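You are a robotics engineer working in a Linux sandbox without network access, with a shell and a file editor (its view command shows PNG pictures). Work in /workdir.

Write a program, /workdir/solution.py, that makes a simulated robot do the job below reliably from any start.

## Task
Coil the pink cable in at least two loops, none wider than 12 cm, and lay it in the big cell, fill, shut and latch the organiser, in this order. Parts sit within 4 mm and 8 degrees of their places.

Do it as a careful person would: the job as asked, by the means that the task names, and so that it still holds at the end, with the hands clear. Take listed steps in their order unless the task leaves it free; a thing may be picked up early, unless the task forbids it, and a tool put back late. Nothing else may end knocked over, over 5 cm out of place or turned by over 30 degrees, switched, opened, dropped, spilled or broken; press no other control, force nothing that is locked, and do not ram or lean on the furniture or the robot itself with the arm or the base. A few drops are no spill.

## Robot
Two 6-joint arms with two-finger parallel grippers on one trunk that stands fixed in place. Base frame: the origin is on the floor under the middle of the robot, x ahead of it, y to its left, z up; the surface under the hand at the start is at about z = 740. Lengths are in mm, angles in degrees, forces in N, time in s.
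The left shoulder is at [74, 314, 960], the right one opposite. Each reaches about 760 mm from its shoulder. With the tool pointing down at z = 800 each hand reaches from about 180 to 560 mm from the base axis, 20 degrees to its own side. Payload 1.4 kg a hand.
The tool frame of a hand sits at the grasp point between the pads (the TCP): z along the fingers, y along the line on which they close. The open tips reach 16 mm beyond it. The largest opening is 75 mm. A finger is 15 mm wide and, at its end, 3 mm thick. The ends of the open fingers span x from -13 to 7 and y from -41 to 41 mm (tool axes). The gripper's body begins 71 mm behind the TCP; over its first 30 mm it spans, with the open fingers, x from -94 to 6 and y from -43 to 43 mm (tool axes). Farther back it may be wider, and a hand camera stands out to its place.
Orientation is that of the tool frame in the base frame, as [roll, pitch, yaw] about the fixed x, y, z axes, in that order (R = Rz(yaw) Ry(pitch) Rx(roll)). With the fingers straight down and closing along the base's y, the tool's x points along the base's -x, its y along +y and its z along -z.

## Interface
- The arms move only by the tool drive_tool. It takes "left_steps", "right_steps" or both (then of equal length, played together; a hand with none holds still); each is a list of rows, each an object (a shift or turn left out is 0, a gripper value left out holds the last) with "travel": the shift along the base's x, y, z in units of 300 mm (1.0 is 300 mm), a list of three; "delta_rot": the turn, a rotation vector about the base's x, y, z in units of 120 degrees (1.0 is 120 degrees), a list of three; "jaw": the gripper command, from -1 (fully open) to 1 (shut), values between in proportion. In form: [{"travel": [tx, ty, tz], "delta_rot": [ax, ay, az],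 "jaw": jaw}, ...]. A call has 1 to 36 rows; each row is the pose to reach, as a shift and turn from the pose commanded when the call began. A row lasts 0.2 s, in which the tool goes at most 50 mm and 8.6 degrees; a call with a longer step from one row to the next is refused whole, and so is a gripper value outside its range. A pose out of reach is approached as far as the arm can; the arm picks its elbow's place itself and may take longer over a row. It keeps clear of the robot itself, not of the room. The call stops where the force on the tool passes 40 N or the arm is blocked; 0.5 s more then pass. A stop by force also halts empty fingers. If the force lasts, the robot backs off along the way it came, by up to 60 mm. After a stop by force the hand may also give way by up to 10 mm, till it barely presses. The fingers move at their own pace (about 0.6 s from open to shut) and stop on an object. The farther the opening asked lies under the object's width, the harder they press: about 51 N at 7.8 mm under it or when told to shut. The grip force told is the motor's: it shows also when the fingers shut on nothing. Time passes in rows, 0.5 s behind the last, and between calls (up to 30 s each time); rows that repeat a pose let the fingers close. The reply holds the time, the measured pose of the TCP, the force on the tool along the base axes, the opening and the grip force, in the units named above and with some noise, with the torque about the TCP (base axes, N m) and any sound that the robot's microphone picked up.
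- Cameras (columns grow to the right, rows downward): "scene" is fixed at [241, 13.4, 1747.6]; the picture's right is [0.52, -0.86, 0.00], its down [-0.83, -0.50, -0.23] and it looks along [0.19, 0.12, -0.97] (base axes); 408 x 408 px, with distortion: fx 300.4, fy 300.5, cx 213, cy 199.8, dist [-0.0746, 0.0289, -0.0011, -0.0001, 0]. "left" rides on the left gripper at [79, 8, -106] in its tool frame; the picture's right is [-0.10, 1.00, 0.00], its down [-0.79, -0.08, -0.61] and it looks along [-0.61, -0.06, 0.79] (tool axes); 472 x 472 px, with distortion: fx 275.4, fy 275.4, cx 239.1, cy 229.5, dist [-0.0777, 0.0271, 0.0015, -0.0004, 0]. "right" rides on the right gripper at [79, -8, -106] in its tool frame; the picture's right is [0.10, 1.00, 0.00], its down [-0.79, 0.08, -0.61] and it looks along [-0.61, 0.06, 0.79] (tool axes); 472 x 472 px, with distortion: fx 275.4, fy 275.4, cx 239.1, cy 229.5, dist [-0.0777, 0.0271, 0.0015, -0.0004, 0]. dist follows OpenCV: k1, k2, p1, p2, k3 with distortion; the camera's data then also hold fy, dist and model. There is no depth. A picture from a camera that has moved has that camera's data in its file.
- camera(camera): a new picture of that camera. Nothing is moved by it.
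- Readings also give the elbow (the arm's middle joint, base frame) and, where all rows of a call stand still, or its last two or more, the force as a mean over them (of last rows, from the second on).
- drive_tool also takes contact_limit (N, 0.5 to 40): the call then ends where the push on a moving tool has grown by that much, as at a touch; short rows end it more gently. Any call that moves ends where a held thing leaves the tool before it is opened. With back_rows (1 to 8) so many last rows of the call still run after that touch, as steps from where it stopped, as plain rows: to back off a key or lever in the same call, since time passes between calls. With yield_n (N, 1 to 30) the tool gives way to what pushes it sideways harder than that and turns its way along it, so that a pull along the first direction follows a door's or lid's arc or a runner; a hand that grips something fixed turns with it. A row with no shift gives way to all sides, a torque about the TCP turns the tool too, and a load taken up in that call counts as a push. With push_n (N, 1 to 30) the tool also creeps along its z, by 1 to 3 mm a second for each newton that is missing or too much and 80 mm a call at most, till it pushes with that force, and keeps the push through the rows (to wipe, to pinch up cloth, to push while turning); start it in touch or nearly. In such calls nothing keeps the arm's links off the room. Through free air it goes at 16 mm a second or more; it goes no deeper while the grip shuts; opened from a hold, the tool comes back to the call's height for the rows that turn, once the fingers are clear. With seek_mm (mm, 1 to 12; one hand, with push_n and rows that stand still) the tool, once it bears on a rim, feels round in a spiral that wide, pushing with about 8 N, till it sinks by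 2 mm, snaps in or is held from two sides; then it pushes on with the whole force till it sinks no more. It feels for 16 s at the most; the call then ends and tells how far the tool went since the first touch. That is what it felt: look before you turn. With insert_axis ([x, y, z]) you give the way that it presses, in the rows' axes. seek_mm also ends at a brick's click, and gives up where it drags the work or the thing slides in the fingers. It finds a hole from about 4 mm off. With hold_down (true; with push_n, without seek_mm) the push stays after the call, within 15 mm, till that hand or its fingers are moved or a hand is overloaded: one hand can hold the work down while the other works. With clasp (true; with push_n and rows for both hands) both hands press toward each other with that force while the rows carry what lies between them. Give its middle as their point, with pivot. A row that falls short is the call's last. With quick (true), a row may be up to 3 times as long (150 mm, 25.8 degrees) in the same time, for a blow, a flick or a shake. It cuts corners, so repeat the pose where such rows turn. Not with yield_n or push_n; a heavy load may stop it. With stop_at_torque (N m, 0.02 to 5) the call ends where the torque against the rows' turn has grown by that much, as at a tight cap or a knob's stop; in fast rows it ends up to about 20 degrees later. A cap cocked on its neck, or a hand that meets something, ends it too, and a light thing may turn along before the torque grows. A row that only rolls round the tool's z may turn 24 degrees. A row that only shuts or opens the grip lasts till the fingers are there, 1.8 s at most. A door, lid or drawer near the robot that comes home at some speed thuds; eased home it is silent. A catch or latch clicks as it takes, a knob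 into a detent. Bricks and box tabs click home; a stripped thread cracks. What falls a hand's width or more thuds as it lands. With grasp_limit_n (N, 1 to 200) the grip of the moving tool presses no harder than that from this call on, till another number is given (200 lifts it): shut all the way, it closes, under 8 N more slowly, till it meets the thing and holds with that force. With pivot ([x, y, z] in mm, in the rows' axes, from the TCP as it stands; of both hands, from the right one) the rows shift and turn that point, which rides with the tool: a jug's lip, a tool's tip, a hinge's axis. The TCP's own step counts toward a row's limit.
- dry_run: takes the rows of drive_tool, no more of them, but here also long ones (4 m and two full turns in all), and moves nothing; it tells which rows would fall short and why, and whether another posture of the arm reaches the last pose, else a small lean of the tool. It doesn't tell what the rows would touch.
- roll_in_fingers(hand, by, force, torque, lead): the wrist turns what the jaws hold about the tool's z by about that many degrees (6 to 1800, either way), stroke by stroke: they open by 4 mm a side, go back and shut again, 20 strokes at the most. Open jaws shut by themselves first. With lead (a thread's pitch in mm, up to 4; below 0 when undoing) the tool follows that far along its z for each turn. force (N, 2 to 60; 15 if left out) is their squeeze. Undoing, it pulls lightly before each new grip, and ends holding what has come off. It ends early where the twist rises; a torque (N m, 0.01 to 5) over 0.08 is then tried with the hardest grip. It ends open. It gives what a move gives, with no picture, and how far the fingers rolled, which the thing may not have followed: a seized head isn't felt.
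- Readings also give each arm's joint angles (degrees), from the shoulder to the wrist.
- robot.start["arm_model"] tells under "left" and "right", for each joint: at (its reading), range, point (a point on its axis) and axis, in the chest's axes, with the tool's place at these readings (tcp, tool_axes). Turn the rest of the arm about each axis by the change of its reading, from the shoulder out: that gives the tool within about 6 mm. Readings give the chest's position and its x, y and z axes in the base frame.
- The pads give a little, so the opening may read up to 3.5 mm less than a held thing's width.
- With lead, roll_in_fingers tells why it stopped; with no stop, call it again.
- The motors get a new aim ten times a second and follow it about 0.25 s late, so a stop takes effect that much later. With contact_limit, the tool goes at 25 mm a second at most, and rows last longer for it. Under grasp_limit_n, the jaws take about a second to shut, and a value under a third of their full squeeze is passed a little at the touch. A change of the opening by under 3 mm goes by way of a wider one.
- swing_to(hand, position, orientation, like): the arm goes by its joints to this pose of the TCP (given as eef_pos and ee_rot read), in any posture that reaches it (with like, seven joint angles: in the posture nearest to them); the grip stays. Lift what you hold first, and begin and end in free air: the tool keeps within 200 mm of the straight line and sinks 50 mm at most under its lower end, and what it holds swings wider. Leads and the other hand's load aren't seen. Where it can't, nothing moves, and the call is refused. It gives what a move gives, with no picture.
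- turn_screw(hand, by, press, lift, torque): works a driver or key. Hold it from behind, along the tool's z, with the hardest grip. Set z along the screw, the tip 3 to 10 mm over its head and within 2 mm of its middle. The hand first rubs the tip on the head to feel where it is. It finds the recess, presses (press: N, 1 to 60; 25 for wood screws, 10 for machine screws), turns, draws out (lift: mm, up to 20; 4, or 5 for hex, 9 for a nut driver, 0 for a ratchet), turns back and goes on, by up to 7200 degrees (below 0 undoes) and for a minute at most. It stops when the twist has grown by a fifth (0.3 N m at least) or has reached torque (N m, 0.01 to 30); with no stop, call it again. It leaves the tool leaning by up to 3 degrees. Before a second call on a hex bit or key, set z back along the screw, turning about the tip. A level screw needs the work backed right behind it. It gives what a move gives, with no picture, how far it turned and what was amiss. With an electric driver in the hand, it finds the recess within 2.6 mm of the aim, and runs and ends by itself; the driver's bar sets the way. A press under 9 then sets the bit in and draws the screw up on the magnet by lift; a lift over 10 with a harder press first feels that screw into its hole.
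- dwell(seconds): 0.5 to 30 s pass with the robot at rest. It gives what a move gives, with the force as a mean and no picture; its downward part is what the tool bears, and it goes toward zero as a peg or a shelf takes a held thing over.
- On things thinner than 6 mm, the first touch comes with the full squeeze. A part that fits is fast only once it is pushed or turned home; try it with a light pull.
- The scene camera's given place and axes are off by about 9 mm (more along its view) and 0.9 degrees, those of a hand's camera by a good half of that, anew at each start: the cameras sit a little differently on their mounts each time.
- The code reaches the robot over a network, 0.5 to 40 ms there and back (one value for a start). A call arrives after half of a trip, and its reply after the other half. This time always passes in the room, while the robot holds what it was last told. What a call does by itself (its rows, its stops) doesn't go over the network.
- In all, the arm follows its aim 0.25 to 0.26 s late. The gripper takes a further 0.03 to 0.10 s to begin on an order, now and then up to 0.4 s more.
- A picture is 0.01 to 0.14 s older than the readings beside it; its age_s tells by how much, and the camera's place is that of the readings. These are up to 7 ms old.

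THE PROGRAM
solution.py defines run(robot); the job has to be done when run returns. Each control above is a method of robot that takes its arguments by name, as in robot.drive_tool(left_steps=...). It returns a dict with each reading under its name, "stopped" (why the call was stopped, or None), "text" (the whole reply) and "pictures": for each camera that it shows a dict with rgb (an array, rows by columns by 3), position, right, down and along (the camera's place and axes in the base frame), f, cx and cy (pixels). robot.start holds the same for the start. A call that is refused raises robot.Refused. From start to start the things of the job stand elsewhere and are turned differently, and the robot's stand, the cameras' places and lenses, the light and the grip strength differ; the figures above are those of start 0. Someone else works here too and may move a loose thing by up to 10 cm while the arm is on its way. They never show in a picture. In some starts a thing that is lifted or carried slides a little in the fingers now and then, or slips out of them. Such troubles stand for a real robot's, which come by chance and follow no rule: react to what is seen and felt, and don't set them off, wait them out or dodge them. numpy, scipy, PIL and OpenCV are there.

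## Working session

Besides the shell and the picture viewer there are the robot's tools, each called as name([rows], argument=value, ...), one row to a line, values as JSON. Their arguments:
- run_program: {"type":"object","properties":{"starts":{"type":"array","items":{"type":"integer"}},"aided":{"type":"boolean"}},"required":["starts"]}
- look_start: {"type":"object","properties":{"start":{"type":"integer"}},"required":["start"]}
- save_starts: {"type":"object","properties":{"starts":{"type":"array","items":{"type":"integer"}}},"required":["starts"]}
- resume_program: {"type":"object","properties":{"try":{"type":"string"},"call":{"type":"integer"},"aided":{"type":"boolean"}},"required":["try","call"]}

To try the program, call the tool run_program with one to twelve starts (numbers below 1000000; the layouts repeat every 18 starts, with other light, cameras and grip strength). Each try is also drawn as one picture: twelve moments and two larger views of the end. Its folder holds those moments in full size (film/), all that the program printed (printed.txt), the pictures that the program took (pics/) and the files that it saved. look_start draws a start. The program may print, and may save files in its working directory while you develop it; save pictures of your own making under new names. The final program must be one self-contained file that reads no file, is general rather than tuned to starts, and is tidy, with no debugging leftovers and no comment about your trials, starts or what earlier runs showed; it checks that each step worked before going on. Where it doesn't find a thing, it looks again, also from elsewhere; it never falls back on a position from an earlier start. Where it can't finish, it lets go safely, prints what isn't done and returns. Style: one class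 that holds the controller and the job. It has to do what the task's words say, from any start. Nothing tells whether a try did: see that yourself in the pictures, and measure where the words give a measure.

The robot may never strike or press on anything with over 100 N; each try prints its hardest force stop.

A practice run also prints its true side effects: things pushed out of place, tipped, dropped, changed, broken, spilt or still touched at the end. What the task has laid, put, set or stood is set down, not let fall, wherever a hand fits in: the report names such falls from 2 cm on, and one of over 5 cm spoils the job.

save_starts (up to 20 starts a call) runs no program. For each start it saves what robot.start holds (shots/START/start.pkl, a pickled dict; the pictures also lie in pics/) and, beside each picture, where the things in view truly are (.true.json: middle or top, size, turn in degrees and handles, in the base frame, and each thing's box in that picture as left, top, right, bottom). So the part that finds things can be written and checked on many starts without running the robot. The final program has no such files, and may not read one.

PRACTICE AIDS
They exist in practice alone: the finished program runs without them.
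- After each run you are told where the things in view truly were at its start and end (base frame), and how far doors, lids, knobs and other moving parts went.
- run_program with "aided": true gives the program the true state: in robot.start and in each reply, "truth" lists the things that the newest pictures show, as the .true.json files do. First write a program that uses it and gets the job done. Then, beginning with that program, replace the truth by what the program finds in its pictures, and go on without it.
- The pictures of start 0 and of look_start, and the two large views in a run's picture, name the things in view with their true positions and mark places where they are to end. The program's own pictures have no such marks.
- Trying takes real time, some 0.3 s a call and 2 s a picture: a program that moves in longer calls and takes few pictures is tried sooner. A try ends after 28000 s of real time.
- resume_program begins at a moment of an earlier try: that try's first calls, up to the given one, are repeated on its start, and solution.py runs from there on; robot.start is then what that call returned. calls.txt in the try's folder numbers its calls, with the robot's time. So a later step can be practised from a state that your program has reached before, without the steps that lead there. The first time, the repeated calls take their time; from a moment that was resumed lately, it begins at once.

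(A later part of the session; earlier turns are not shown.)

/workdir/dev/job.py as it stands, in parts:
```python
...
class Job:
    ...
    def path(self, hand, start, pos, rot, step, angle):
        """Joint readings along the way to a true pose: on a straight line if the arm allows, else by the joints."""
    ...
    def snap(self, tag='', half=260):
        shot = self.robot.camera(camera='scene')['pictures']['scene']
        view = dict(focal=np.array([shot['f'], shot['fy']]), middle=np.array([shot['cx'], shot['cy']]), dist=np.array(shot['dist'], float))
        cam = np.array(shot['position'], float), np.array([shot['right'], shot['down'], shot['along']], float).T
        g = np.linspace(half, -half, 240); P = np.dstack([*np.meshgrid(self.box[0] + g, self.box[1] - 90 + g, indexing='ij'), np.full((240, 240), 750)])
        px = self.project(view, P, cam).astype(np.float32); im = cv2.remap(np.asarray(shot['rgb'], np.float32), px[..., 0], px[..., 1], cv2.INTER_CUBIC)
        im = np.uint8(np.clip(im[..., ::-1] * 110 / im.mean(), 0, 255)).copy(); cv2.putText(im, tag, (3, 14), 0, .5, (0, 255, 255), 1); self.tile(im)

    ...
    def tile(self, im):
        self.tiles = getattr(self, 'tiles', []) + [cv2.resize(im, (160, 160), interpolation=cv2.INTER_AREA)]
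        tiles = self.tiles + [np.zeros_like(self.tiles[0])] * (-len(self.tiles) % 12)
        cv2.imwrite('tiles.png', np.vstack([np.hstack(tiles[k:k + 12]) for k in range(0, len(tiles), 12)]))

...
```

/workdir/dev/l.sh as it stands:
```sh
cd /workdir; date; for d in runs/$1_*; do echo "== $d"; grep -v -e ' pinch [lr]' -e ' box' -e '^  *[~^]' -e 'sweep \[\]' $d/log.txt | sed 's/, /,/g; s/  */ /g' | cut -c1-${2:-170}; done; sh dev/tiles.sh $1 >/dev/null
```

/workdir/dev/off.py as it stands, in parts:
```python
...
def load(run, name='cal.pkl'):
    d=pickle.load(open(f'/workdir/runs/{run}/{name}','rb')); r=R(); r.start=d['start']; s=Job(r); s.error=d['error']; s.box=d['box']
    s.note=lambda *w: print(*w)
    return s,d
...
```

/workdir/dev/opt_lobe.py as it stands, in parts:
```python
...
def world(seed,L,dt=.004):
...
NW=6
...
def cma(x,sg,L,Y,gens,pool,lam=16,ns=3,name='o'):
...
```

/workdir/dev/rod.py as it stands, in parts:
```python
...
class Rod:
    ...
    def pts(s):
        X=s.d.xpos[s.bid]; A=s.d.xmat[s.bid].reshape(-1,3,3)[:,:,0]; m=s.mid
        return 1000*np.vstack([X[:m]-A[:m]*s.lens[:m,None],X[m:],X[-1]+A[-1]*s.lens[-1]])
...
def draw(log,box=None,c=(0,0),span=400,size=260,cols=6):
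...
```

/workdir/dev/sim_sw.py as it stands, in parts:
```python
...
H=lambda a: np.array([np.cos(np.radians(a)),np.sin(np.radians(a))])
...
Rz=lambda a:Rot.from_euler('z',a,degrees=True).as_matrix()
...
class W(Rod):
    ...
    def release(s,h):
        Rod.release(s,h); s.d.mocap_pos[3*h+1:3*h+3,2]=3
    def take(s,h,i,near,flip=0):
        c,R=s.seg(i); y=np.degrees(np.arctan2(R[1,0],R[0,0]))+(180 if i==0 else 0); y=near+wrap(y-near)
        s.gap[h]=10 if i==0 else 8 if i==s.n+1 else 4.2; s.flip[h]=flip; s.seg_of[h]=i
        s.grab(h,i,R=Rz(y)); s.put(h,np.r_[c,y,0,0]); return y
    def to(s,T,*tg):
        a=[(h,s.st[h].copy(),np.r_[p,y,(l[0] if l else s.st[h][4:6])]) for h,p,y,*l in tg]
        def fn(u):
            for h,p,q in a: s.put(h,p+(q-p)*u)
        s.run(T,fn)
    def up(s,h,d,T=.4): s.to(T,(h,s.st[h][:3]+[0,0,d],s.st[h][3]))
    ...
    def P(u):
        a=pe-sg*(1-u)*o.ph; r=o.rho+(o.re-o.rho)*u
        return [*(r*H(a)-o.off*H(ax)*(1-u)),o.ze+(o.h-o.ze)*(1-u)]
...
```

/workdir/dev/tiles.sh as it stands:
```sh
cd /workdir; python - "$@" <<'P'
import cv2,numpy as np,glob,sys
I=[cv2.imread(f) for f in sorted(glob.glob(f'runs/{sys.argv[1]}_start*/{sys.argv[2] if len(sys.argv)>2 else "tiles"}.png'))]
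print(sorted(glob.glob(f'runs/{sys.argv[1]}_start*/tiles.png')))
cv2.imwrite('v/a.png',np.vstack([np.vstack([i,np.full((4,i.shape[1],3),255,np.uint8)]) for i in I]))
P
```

```bash
cd /workdir; sh dev/l.sh 050 110 | grep -v -e ' cable ' -e 'turned to' -e laid -e True
```

```text
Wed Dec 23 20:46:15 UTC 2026
== runs/050_start0
52.4 left grip (0,array([ -64.5,-253.1]),array([ 96.,276., 12.]))
81.2 left grip (0,array([29.9, 4. ]),array([ 44., 44.,-12.]))
84.9 strand left [421.5 102.6] 44 0.7 [422.7 101. 788. ]
106.1 grip [ 203. -209.] -24 yaw -24 36 14.2
125.5 grip [ 191. -276.] -60 yaw -60 36 9.9
125.5 stroke 1 pointing 300 can 336
148.6 grip [ 75. -112.] 71 yaw 71 12 9.9
148.6 stroke 1 pointing 431 can 336
168.5 grip [ 74. -116.] 79 yaw -81 -12 9.9
168.5 stroke 1 pointing 459 can 516
174.3 sweep [(27,-24,-40),(49,-32,-40)] (-72,0,-24) (138,0,-16)
206.1 grip [ 131. -191.] -57 yaw 123 0 14.5
206.1 stroke -1 pointing -57 can 268
230.1 grip [ 41. -157.] 164 yaw 157 -12 15.9
230.1 stroke -1 pointing -203 can 448
== runs/050_start13
56.7 left grip (-208,array([-138.9, -92.1]),array([ 53., 38.,-12.]))
62.9 strand left [216.2 -2.6] 53 0.61 [217.6 -4.1 748. ]
96.6 left grip (0,array([ 11.6,-107.7]),array([ 19., 4.,-12.]))
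100.6 strand left [366.6 -18.3] 19 0.64 [368.6 -22.9 758. ]
124.0 grip [ 96. -215.] -108 yaw -101 -12 22.0
131.1 no stance [ 449.8 -137.1] -136.4856947357795
133.7 no stance [ 449.7 -137.7] -136.57970249555376
146.2 grip [ 102. -202.] -91 yaw -91 0 9.9
146.2 stroke 1 pointing 269 can 339
171.2 grip [ 68. -113.] 28 yaw 28 36 17.1
171.2 stroke 1 pointing 388 can 339
190.1 grip [ 147. -181.] -171 yaw 9 24 2.3
202.7 grip [ 71. -110.] 116 yaw -64 0 10.3
202.7 stroke 1 pointing 476 can 519
229.4 no stance [395.8 -10.6] -24.50009698569056
232.6 no stance [395.6 -10.5] -24.41945750141567
235.8 no stance [395.2 -11. ] -24.882274873345658
239.1 no stance [395.4 -10.8] -25.346741872375194
242.3 no stance [395.8 -10.5] -24.877484199029357
242.3 A False
== runs/050_start20
145.9 no middle
== runs/050_start24
58.6 left grip None
78.6 grip [ 216. -271.] -32 yaw -32 36 14.3
102.1 left grip (-28,array([ -2.2,-129. ]),array([ 81.,276., 24.]))
109.5 strand left [ 308.4 -221.9] 81 0.58 [ 312.2 -223.1 758. ]
134.8 left grip (0,array([15.8,-6.6]),array([ 68., 53.,-12.]))
139.3 strand left [326.4 -99.5] 68 0.65 [323.1 -97.2 773. ]
159.7 grip [ 187. -196.] -59 yaw -59 0 14.3
177.7 grip [ 155. -297.] -104 yaw -104 0 10.0
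177.7 stroke 1 pointing 256 can 326
198.8 grip [ 90. -133.] 24 yaw 24 0 9.7
198.8 stroke 1 pointing 384 can 326
219.7 grip [ 63. -126.] 51 yaw -115 -24 9.7
219.7 stroke 1 pointing 425 can 506
256.6 grip [ 180. -181.] -59 yaw 121 0 14.3
256.6 stroke -1 pointing -59 can 278
280.1 grip [ 36. -145.] 134 yaw 134 0 15.7
280.1 stroke -1 pointing -226 can 458
== runs/050_start27
78.7 left grip (-144,array([ -31.,-251.]),array([ 43., 28.,-12.]))
106.1 left grip (-12,array([ 49.6,-60. ]),array([ 66., 66.,-12.]))
110.0 strand left [283.8 46.1] 66 0.61 [281. 47.3 773. ]
121.6 anchor 49 28 -16 -12
135.0 grip [ 196. -210.] -35 yaw -35 0 14.3
140.4 anchor 49 28 -16 -12
154.2 grip [ 192. -295.] -74 yaw -74 0 10.0
154.2 stroke 1 pointing 286 can 353
178.1 grip [ 90. -189.] 80 yaw -86 -12 11.1
178.1 stroke 1 pointing 454 can 533
180.9 anchor 8 42.0 -8 -12
183.1 sweep [(104,'none'),(120,'none'),(137,'none'),(138,40,-16)] (-61,0,-24) (138,40,-16)
191.6 anchor 8 42.0 -8 -12
198.4 anchor 8 42.0 -8 -12
212.3 grip [ 201. -182.] -31 yaw 149 0 14.3
212.3 stroke -1 pointing -31 can 251
236.1 grip [ 71. -200.] 165 yaw 165 -12 15.7
236.1 stroke -1 pointing -195 can 431
238.7 anchor 24 34.0 0 -12
250.1 anchor 24 34.0 -8 -12
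== runs/050_start32
76.1 left grip (-92,array([ -47.5,-135.3]),array([ 54., 39.,-12.]))
81.5 strand left [ 217.7 -226.4] 54 0.59 [ 223.9 -229.7 743. ]
108.7 left grip (0,array([ 9. ,-12.3]),array([ 44., 44.,-12.]))
113.1 strand left [ 274.2 -103.5] 44 0.68 [ 277. -106.4 768. ]
121.5 anchor 55 28 -8 -12
133.9 grip [ 125. -146.] -40 yaw -40 0 14.3
138.8 anchor 55 28 -8 -12
151.6 grip [ 130. -221.] -64 yaw -64 0 9.9
151.6 stroke 1 pointing 296 can 332
171.7 grip [ 87. -128.] 26 yaw 26 0 9.9
171.7 stroke 1 pointing 386 can 332
192.8 grip [ 63. -123.] 53 yaw -113 -24 9.9
192.8 stroke 1 pointing 427 can 512
197.9 sweep [(138,32,-32),(138,32,-40)] (-88,-8,-24) (138,32,-40)
231.0 grip [ 185. -158.] -34 yaw 132 -12 14.3
231.0 stroke -1 pointing -48 can 272
254.9 grip [ 37. -143.] 138 yaw 138 0 15.0
254.9 stroke -1 pointing -222 can 452
257.6 anchor 24 42.0 -16 -12
268.0 anchor 24 42.0 -16 -12
== runs/050_start7
60.8 left grip (-144,array([-108.1,-224.5]),array([ 38., 38.,-12.]))
88.4 left grip (-12,array([ 32.1,-84. ]),array([ 51., 51.,-12.]))
92.7 strand left [337. -87.5] 51 0.01 [337. -87.5 770.5]
105.3 left grip (16,array([ 13.4,-105.4]),array([ 57.,237., 0.]))
115.6 grip [ 165. -201.] -65 yaw -65 0 14.2
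141.3 left grip (-12,array([ -1.4,-67.5]),array([ 58.,238., 24.]))
145.6 strand left [303.5 -71. ] 58 0.65 [307.5 -74. 770.5]
170.7 left grip (0,array([8.6,6. ]),array([ 40., 40.,-12.]))
174.6 strand left [313.5 2.5] 40 0.68 [312.1 4. 768. ]
194.9 grip [ 195. -197.] -49 yaw -49 12 14.2
213.3 grip [ 152. -293.] -74 yaw -74 0 10.0
213.3 stroke 1 pointing 286 can 336
237.2 grip [ 61. -160.] 61 yaw -105 -24 9.8
237.2 stroke 1 pointing 435 can 516
242.6 sweep [(26,-16,-40),(49,-16,-40)] (-79,-8,-24) (138,16,-32)
273.2 grip [ 190. -183.] -42 yaw 138 -12 14.5
273.2 stroke -1 pointing -42 can 268
296.9 grip [ 35. -173.] 139 yaw 139 0 16.0
296.9 stroke -1 pointing -221 can 448
```

View /workdir/v/a.png

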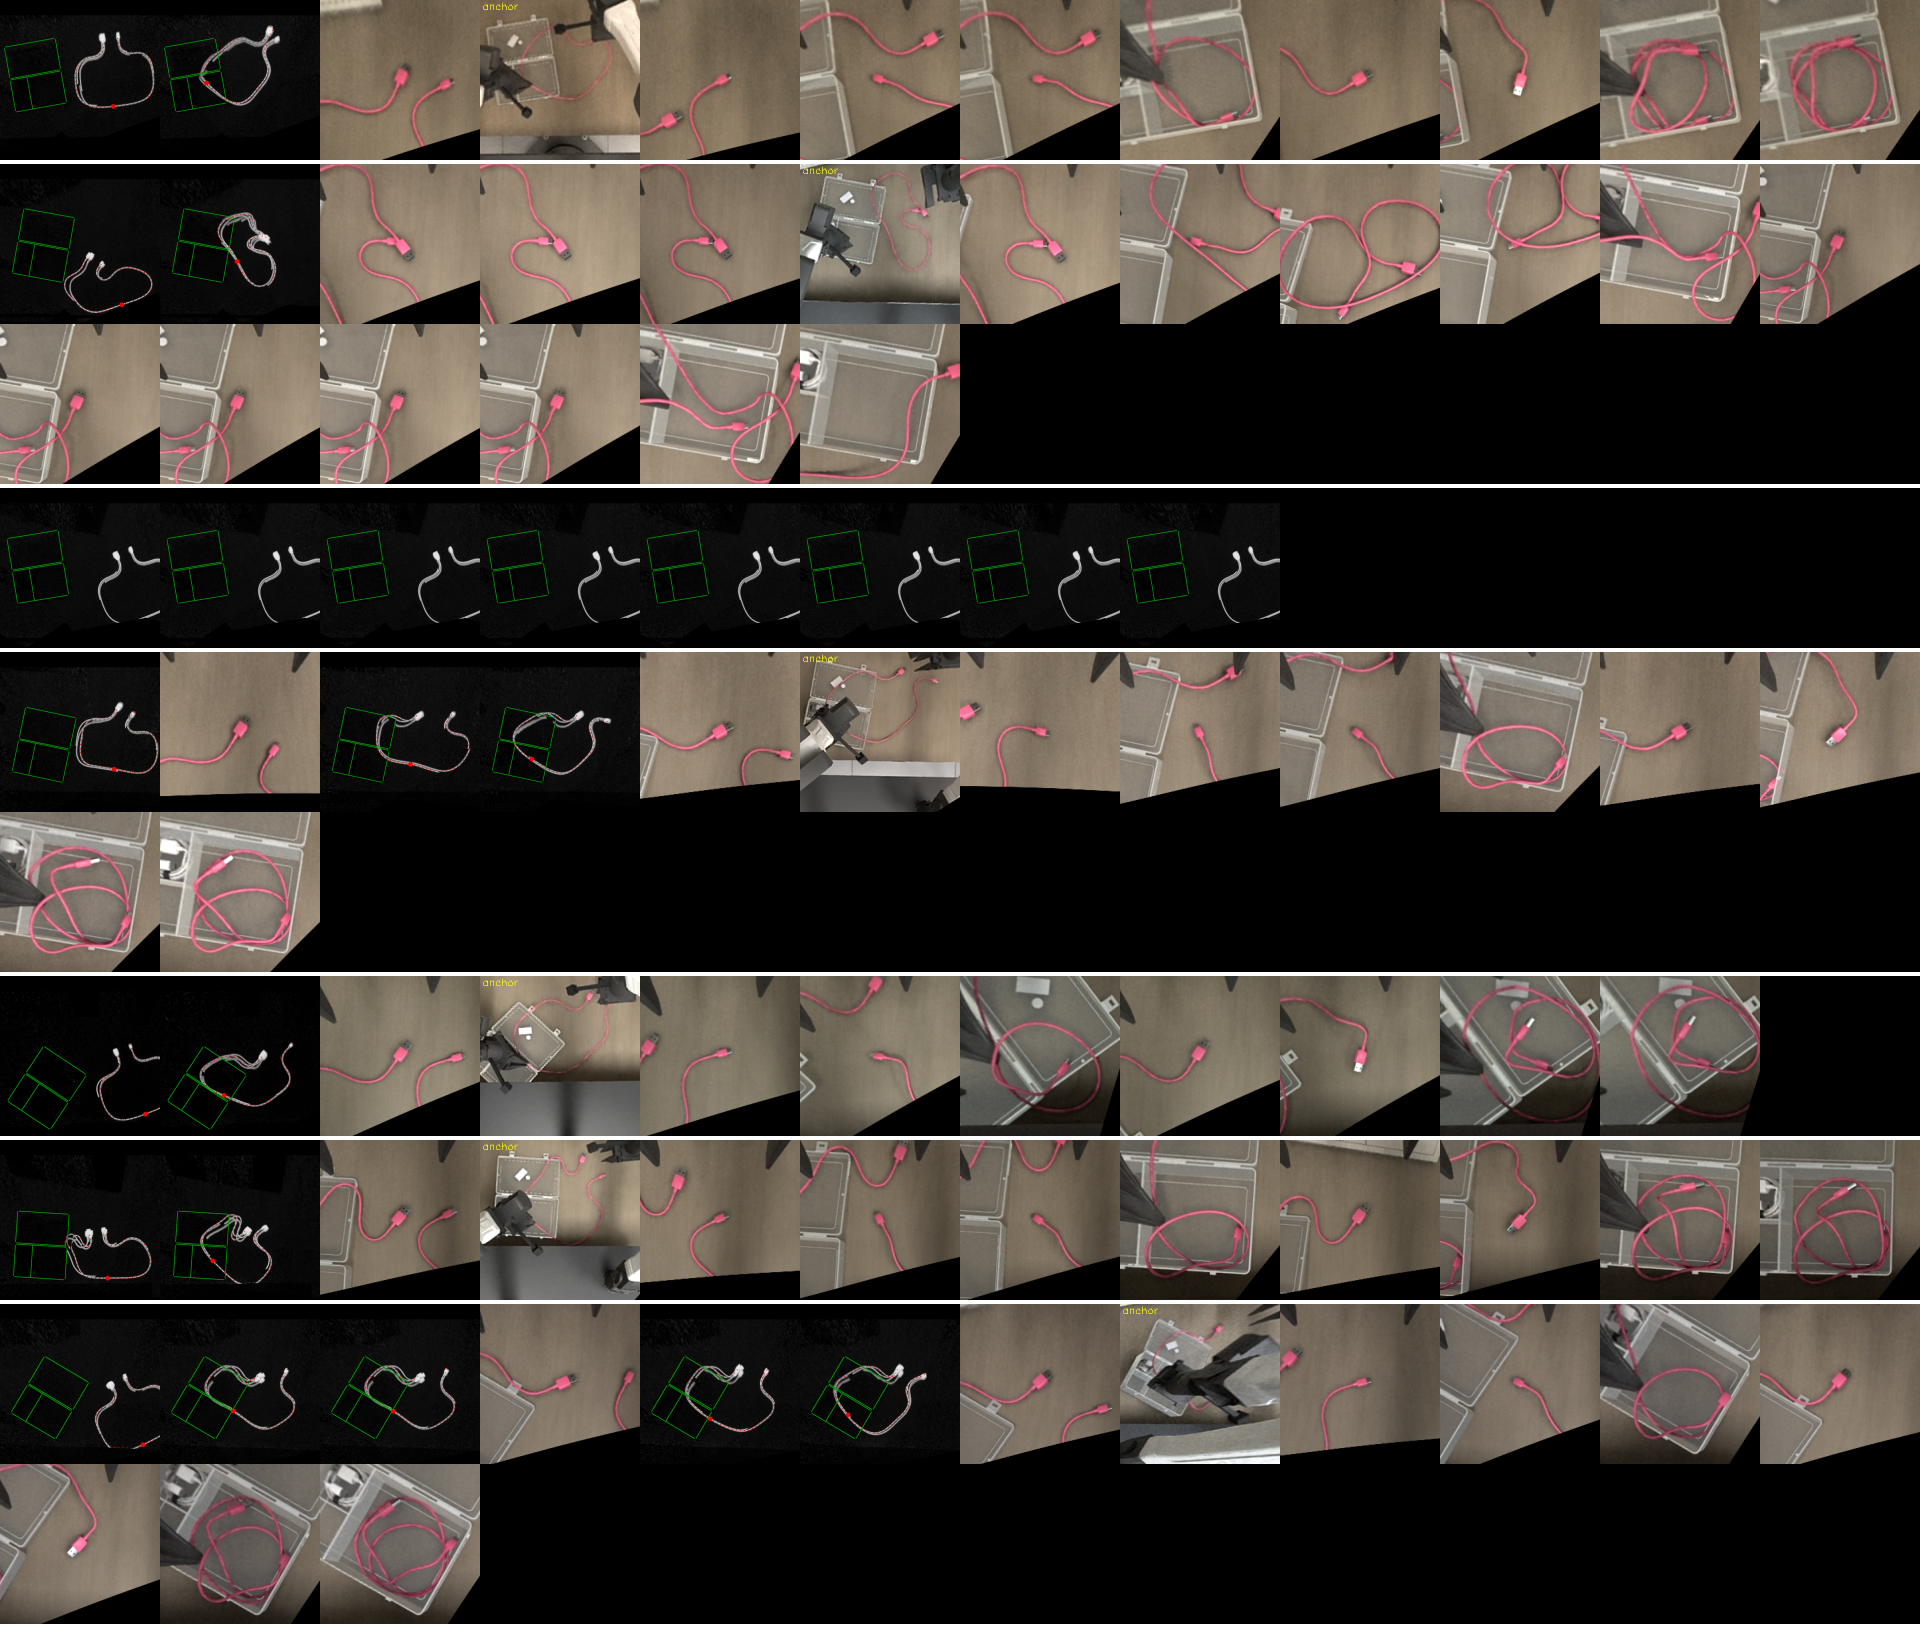

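```bash
cd /workdir
cat dev/opt_lobe.py | cut -c1-260 | head -40; sed -n 1,45p dev/sim_sw.py | cut -c1-240; ls runs/050_start27/film; python - <<'P'
import cv2,glob,numpy as np
F=sorted(glob.glob('/workdir/runs/050_start27/film/*.png'))[3:9]
I=[cv2.imread(f) for f in F]; print(I[0].shape)
cv2.imwrite('/workdir/v/a.png',np.hstack([cv2.resize(i,(320,int(320*i.shape[0]/i.shape[1]))) for i in I]))
P
```

```text
import sys,time,pickle; sys.path.insert(0,'/workdir/dev')
from sim_sw import *
from sim_rel import setshape
def halves():
    out=[]
    for S in (S1,S13):
        P=resample(S,45); a=np.unwrap(np.arctan2(*np.diff(P,axis=0).T[::-1])); k=np.diff(a)
        out+=[(k,0),(k[::-1],1)]
    return out
HV=halves()
def world(seed,L,dt=.004):
    g=np.random.default_rng(seed); k,wide=HV[seed%4]; L=L+g.uniform(-25,25); n=int(round(L/20.1))
    s=W(np.c_[np.linspace(0,1,5)*L,np.full(5,-400)],l0=.015,l1=.038 if wide else .028,settle=.004,Lgb=98*g.uniform(.92,1.08),gj=g.uniform(.7,1.1),mu=g.uniform(.5,.8),mub=g.uniform(.4,.8),ky=g.uniform(.9,1.1)/50,mw=.15,ms=.15 if wide else .07,n=n,L=L,box=(0,0,g
    mem=np.clip(np.r_[k,0][-(n+1):],-.45,.45)+g.normal(0,.06,n+1); mem[-1]+=g.uniform(0,.7); mem[0]+=g.uniform(0,.5)
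    sg=np.where(np.arange(n+1)<s.mid,-1,1)
    # start: an arc from the anchor, rising to the plug
    Ls=s.lens*1000; t=np.radians(180+np.r_[0,np.cumsum(mem)]*0+np.linspace(0,200,n+2)); up=np.radians(np.linspace(0,25,n+2))
    P=np.vstack([[0,0,0],np.cumsum(Ls[:,None]*np.c_[np.cos(t)*np.cos(up),np.sin(t)*np.cos(up),np.sin(up)],0)]); P+=[0,50,45]-(P[0]+P[1])/2
    s.m.qpos_spring[s.qz]=mem*sg; s.m.qpos_spring[s.qy]=g.normal(0,.05,n+1); setshape(s,P)
    s.grab(0,0,R=Rz(180)); s.gap[0]=4.2; s.flip[0]=180*g.integers(2); s.put(0,np.r_[0,50,45,180,0,0.])
    c,R=s.seg(n+1); s.grab(1,n+1,R=R); s.gap[1]=10 if wide else 8; s.flip[1]=180; s.st[1]=np.r_[c,380,-25*H(20)]
    return s,g
NW=6
def unpack(x): return x[:4],x[4:].reshape(NW,4)
def run(x,seed,L,Y,log=False):
    s,g=world(seed,L); A,Wp=unpack(x); ea=np.r_[g.normal(0,5,2),g.normal(0,2)]; eh=np.r_[g.normal(0,5,2),g.normal(0,2)]; Y=Y+g.uniform(-25,25)
    hy=180+A[2]+g.normal(0,6); anchor=(0,np.r_[0,A[0],A[1]]+ea,hy,40*H(hy-90)+A[3]*H(hy))
    ld=H(270+g.uniform(-45,45)); lean=lambda z:(15+z/14)*ld
    for j,w in enumerate(Wp):
        y=180+Y-w[3]; tg=[(1,w[:3]+eh,y,lean(w[2])*g.uniform(.5,1.2))]
        T=1.0 if j==0 else .55
        s.to(T,*(tg+[anchor] if j==0 else tg))
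        if log: s.snap(j)
    s.run(.1); s.release(1); s.run(.5); P=s.pts()
    if not np.isfinite(P).all(): return 100,[]
    Q=P[3:,:2]@Rz(s.box[2])[:2,:2]; out=np.maximum(np.abs(Q)-[60,64],0).max(1); z=P[3:,2]
    a=np.unwrap(np.arctan2(P[:,1],P[:,0])); turn=(a[-1]-a[0])/2/np.pi; r=np.linalg.norm(P[:-1,:2],axis=1)
    c=np.sqrt(out.max())+.1*out.mean()+.15*np.maximum(z[3:]-20,0).mean()+.04*max(0,z[3:].max()-25)+6*max(0,1.3-turn*440/L)+.05*max(0,r.max()-56)+.05*max(0,25-r.min())
    if log: s.snap('%.1f t%.2f'%(c,turn))
    return c,[(t,P,Hh,s.box[2]) for t,P,Hh in s.log]
import sys; sys.path.insert(0,'/workdir/dev')
from rod import *
from sim_rel import widths
from multiprocessing import Pool
H=lambda a: np.array([np.cos(np.radians(a)),np.sin(np.radians(a))])
wrap=lambda a:(a+180)%360-180
Rz=lambda a:Rot.from_euler('z',a,degrees=True).as_matrix()
def Lean(v): return Rot.from_rotvec(np.radians([-v[1],v[0],0])).as_matrix()   # top leans toward v (degrees)
class W(Rod):
    """hand state: position, yaw of the held piece's forward direction, lean vector"""
    def init(s): s.st=[None,None]; s.gap=[0,0]; s.flip=[0,0]; s.seg_of=[0,0]; return s
    def put(s,h,st):
        s.st[h]=st; R=Lean(st[4:6])@Rz(st[3]); Rod.setp(s,h,st[:3],R); F=R@Rz(s.flip[h])
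        for j,sg in enumerate((1,-1)):
            s.d.mocap_pos[3*h+1+j]=(st[:3]+F@[0,sg*s.gap[h],-3])/1000; s.d.mocap_quat[3*h+1+j]=quat(F)
    def release(s,h):
        Rod.release(s,h); s.d.mocap_pos[3*h+1:3*h+3,2]=3
    def take(s,h,i,near,flip=0):
        c,R=s.seg(i); y=np.degrees(np.arctan2(R[1,0],R[0,0]))+(180 if i==0 else 0); y=near+wrap(y-near)
        s.gap[h]=10 if i==0 else 8 if i==s.n+1 else 4.2; s.flip[h]=flip; s.seg_of[h]=i
        s.grab(h,i,R=Rz(y)); s.put(h,np.r_[c,y,0,0]); return y
    def to(s,T,*tg):
        a=[(h,s.st[h].copy(),np.r_[p,y,(l[0] if l else s.st[h][4:6])]) for h,p,y,*l in tg]
        def fn(u):
            for h,p,q in a: s.put(h,p+(q-p)*u)
        s.run(T,fn)
    def up(s,h,d,T=.4): s.to(T,(h,s.st[h][:3]+[0,0,d],s.st[h][3]))
def lay(s,h,sg,ax,o,y1,pe,snaps=(5,11,17)):
    """sg=+1 counter-clockwise. ax: angle of the anchor round the cell."""
    y0=s.st[h][3]; N=20
    def P(u):
        a=pe-sg*(1-u)*o.ph; r=o.rho+(o.re-o.rho)*u
        return [*(r*H(a)-o.off*H(ax)*(1-u)),o.ze+(o.h-o.ze)*(1-u)]
    ya=y0+(y1-y0)*o.pre
    s.to(1.5,(h,P(0),ya)); s.snap('top')
    for j in range(1,N+1):
        u=j/N; s.to(.2,(h,P(u),ya+(y1-ya)*min(1,u/o.done)))
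        if j in snaps: s.snap(j)
    s.snap('end'); s.release(h); s.run(.8); s.snap('free')
def trial(kw):
    o=dict(mid=22,h=300,rho=30,re=35,ph=360,off=20,pre=.5,done=.9,ze=16,mu=.65,mub=.65,Lgb=98,gj=1,sh=13,ra=62,za=12,YA=-343,YB=343,ax=225,pe=60,m2=18,anc=1); o.update(kw); o=type('o',(),o)
    S={13:S13,1:S1}[o.sh]; S=S-S[0]+[130,-200]
    s=W(S,Lgb=o.Lgb,gj=o.gj,mu=o.mu,mub=o.mub,ky=1/50,mw=.15,ms=.07,box=(0,0,0)).init()
    s.take(0,0,0,180); s.up(0,80); s.to(2.5,(0,[-20,330,70],90)); s.up(0,0)
    s.take(1,o.mid,270,180); s.up(1,50)
00_0s.png
01_18s.png
02_31s.png
03_79s.png
04_96s.png
05_115s.png
06_129s.png
07_150s.png
08_178s.png
09_209s.png
10_233s.png
11_273s.png
(400, 640, 3)
```

View /workdir/v/a.png

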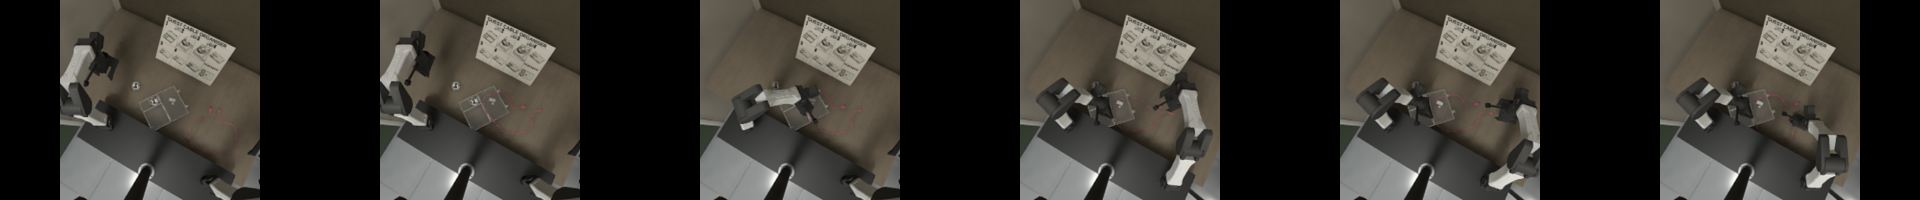

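```bash
cd /workdir; cat > dev/opt3.py <<'E'
import sys,time,pickle; sys.path.insert(0,'/workdir/dev')
from sim_sw import *
import opt_lobe as O
from scipy.spatial.distance import pdist
Y=500; NW=7; L=465
def unpack(x): return x[:4],x[4:].reshape(NW,4)
def run(x,seed,L,Y,log=False):
    s,g=O.world(seed//2*4+(seed&1)*2,L); A,Wp=unpack(x); ea=np.r_[g.normal(0,3,2),g.normal(0,1.5)]; eh=np.r_[g.normal(0,4,2),g.normal(0,1.5)]; dy=g.uniform(-6,6)
    hy=180+g.normal(0,5); ld=H(262+g.uniform(-20,60)); lean=lambda z:g.uniform(12,30)*ld
    s.to(.6,(0,np.r_[25*H(137),50]+ea,hy+47,28*H(137)),(1,[30,-185,85],440,[0,0])); s.to(.4,(1,[24,-155,50],490)); s.to(.2,(1,[24,-155,6],490))
    s.release(1); s.run(.3); y0=s.take(1,s.n+1,430,180); s.gap[1]=8
    if log: s.snap('%d'%(y0-180))
    s.up(1,50,.15)
    for j,w in enumerate(Wp):
        tg=[(1,w[:3]+eh,180+Y+dy-max(w[3],0),lean(w[2]))]
        if j==NW-1: tg.append((0,np.r_[0,A[2],A[3]]+ea,hy))
        s.to(.7 if j==0 else .45,*tg)
        if j==0: s.to(.4,(0,np.r_[0,A[0],A[1]]+ea,hy,40*H(hy-90)))
        if log and j>0: s.snap(j)
    s.run(.05); s.release(1); s.run(.45); P=s.pts()
    if not np.isfinite(P).all(): return 100,[]
    Q=P[3:,:2]@Rz(s.box[2])[:2,:2]; out=np.maximum(np.abs(Q)-[59,63],0).max(1); z=P[3:,2]; edge=(np.abs(Q)-[52,56]).max(1)>0
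    a=np.unwrap(np.arctan2(P[:,1],P[:,0])); turn=(a[-1]-a[0])/2/np.pi; r=np.linalg.norm(P[:-1,:2],axis=1); wd=pdist(P[:-1,:2]).max()
    c=min(9,np.sqrt(out.max())+.1*out.mean()+3*(out.max()>2))+.12*np.clip((z*edge).max()-19,0,12)+.04*max(0,z[3:].max()-22)+5*max(0,1.35-turn)+.05*np.clip(r.max()-56,0,25)+.06*max(0,22-r.min())
    c+=.1*np.clip(wd-110,0,30)
    if log: s.snap('%.1f o%d w%d'%(c,out.max(),wd))
    return c,[(t,P,Hh,s.box[2]) for t,P,Hh in s.log]
def limits(x):
    A,Wp=unpack(x); p=max(0,A[0]-56)+max(0,30-A[2])
    for r,z in (A[:2],A[2:]): p+=max(0,30-(z+(65-r)*1.11-9))+max(0,9-z)
    for j,w in enumerate(Wp):
        p+=max(0,w[2]-290)*.2+max(0,-w[3])*.3+max(0,np.hypot(w[0],w[1])-140)*.2+max(0,np.interp(w[2],(50,110),(-18,-70))-w[0])*.3+max(0,w[0]-100)*.3
        if w[2]<220: p+=max(0,w[1]-(A[2 if j==NW-1 else 0]-58))*.3
        p+=max(0,(9 if np.hypot(w[0],w[1])<36 else 42)-w[2])*.5
    p+=max(0,Wp[-1,2]-16)*.5+max(0,np.hypot(*Wp[-1,:2])-34)*.5
    return p*.3
O.run,O.limits=run,limits
NOW=np.r_[52,34,52,34, -10,-38,282,236, 95,-52,236,99, 17,-40,189,54, -64,-47,91,44, -84,-52,117,11, -22,-26,36,10, -14,-22,9,10.]
X0=np.r_[52,32,38,12, -10,-38,282,236, 95,-52,236,99, 17,-40,189,54, -54,-47,105,44, -62,-52,105,11, -10,-32,52,5, 6,-24,10,3.]
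SG=np.r_[3,3,4,3,np.tile([18,18,18,22],6),10,8,2,8.]
if __name__=='__main__':
    gens=int(sys.argv[1]); name=sys.argv[2]; x={'NOW':NOW,'X0':X0}.get(sys.argv[3]); x=pickle.load(open(f'/workdir/v/{sys.argv[3]}.pkl','rb')) if x is None else x
    with Pool(2) as pool:
        if gens: x=O.cma(x,SG*(float(sys.argv[4]) if len(sys.argv)>4 else 1),L,Y,gens,pool,ns=4,name=name)
        R=pool.starmap(run,[(x,k,L,Y,True) for k in range(20)]); print(*[r[1][-1][0] for r in R],sep=' | '); print(np.round(x[:4])); print(np.round(x[4:]).reshape(-1,4).tolist())
        ims=[draw([l[:3] for l in r[1]],box=np.array([0,0,r[1][0][3]]),span=260,size=110,cols=8) for r in R[:8]]
        cv2.imwrite(f'/workdir/v/{name}.png',np.vstack([np.hstack(ims[i:i+2]) for i in range(0,len(ims),2)]))
E
export OMP_NUM_THREADS=1; time python dev/opt3.py 0 q0 NOW | head -1; python dev/opt3.py 0 q1 X0 | head -1; python -c "
import cv2,numpy as np; cv2.imwrite('v/a.png',np.vstack([cv2.imread('v/q0.png'),cv2.imread('v/q1.png')]))"
```

```text
13.2 o15 w132 | 4.8 o1 w118 | 14.3 o23 w151 | 4.6 o1 w122 | 13.1 o12 w131 | 15.1 o32 w149 | 4.7 o1 w129 | 14.0 o19 w140 | 13.9 o18 w145 | 13.1 o16 w122 | 12.2 o17 w123 | 13.0 o19 w125 | 14.2 o21 w134 | 9.0 o2 w121 | 14.5 o23 w137 | 13.0 o26 w114 | 14.7 o23 w125 | 12.8 o21 w118 | 6.0 o1 w129 | 2.4 o1 w114
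4.5 o1 w124 | 4.7 o1 w128 | 15.1 o31 w153 | 6.2 o1 w128 | 5.5 o1 w122 | 15.4 o38 w161 | 5.4 o1 w118 | 15.2 o32 w158 | 15.4 o49 w152 | 13.4 o16 w134 | 14.3 o11 w141 | 4.6 o1 w115 | 5.9 o1 w127 | 9.2 o4 w114 | 6.4 o1 w130 | 3.2 o1 w114 | 4.4 o1 w112 | 3.3 o1 w120 | 5.9 o1 w138 | 2.5 o1 w105
real	0m5.652s
user	0m9.801s
sys	0m0.080s
```

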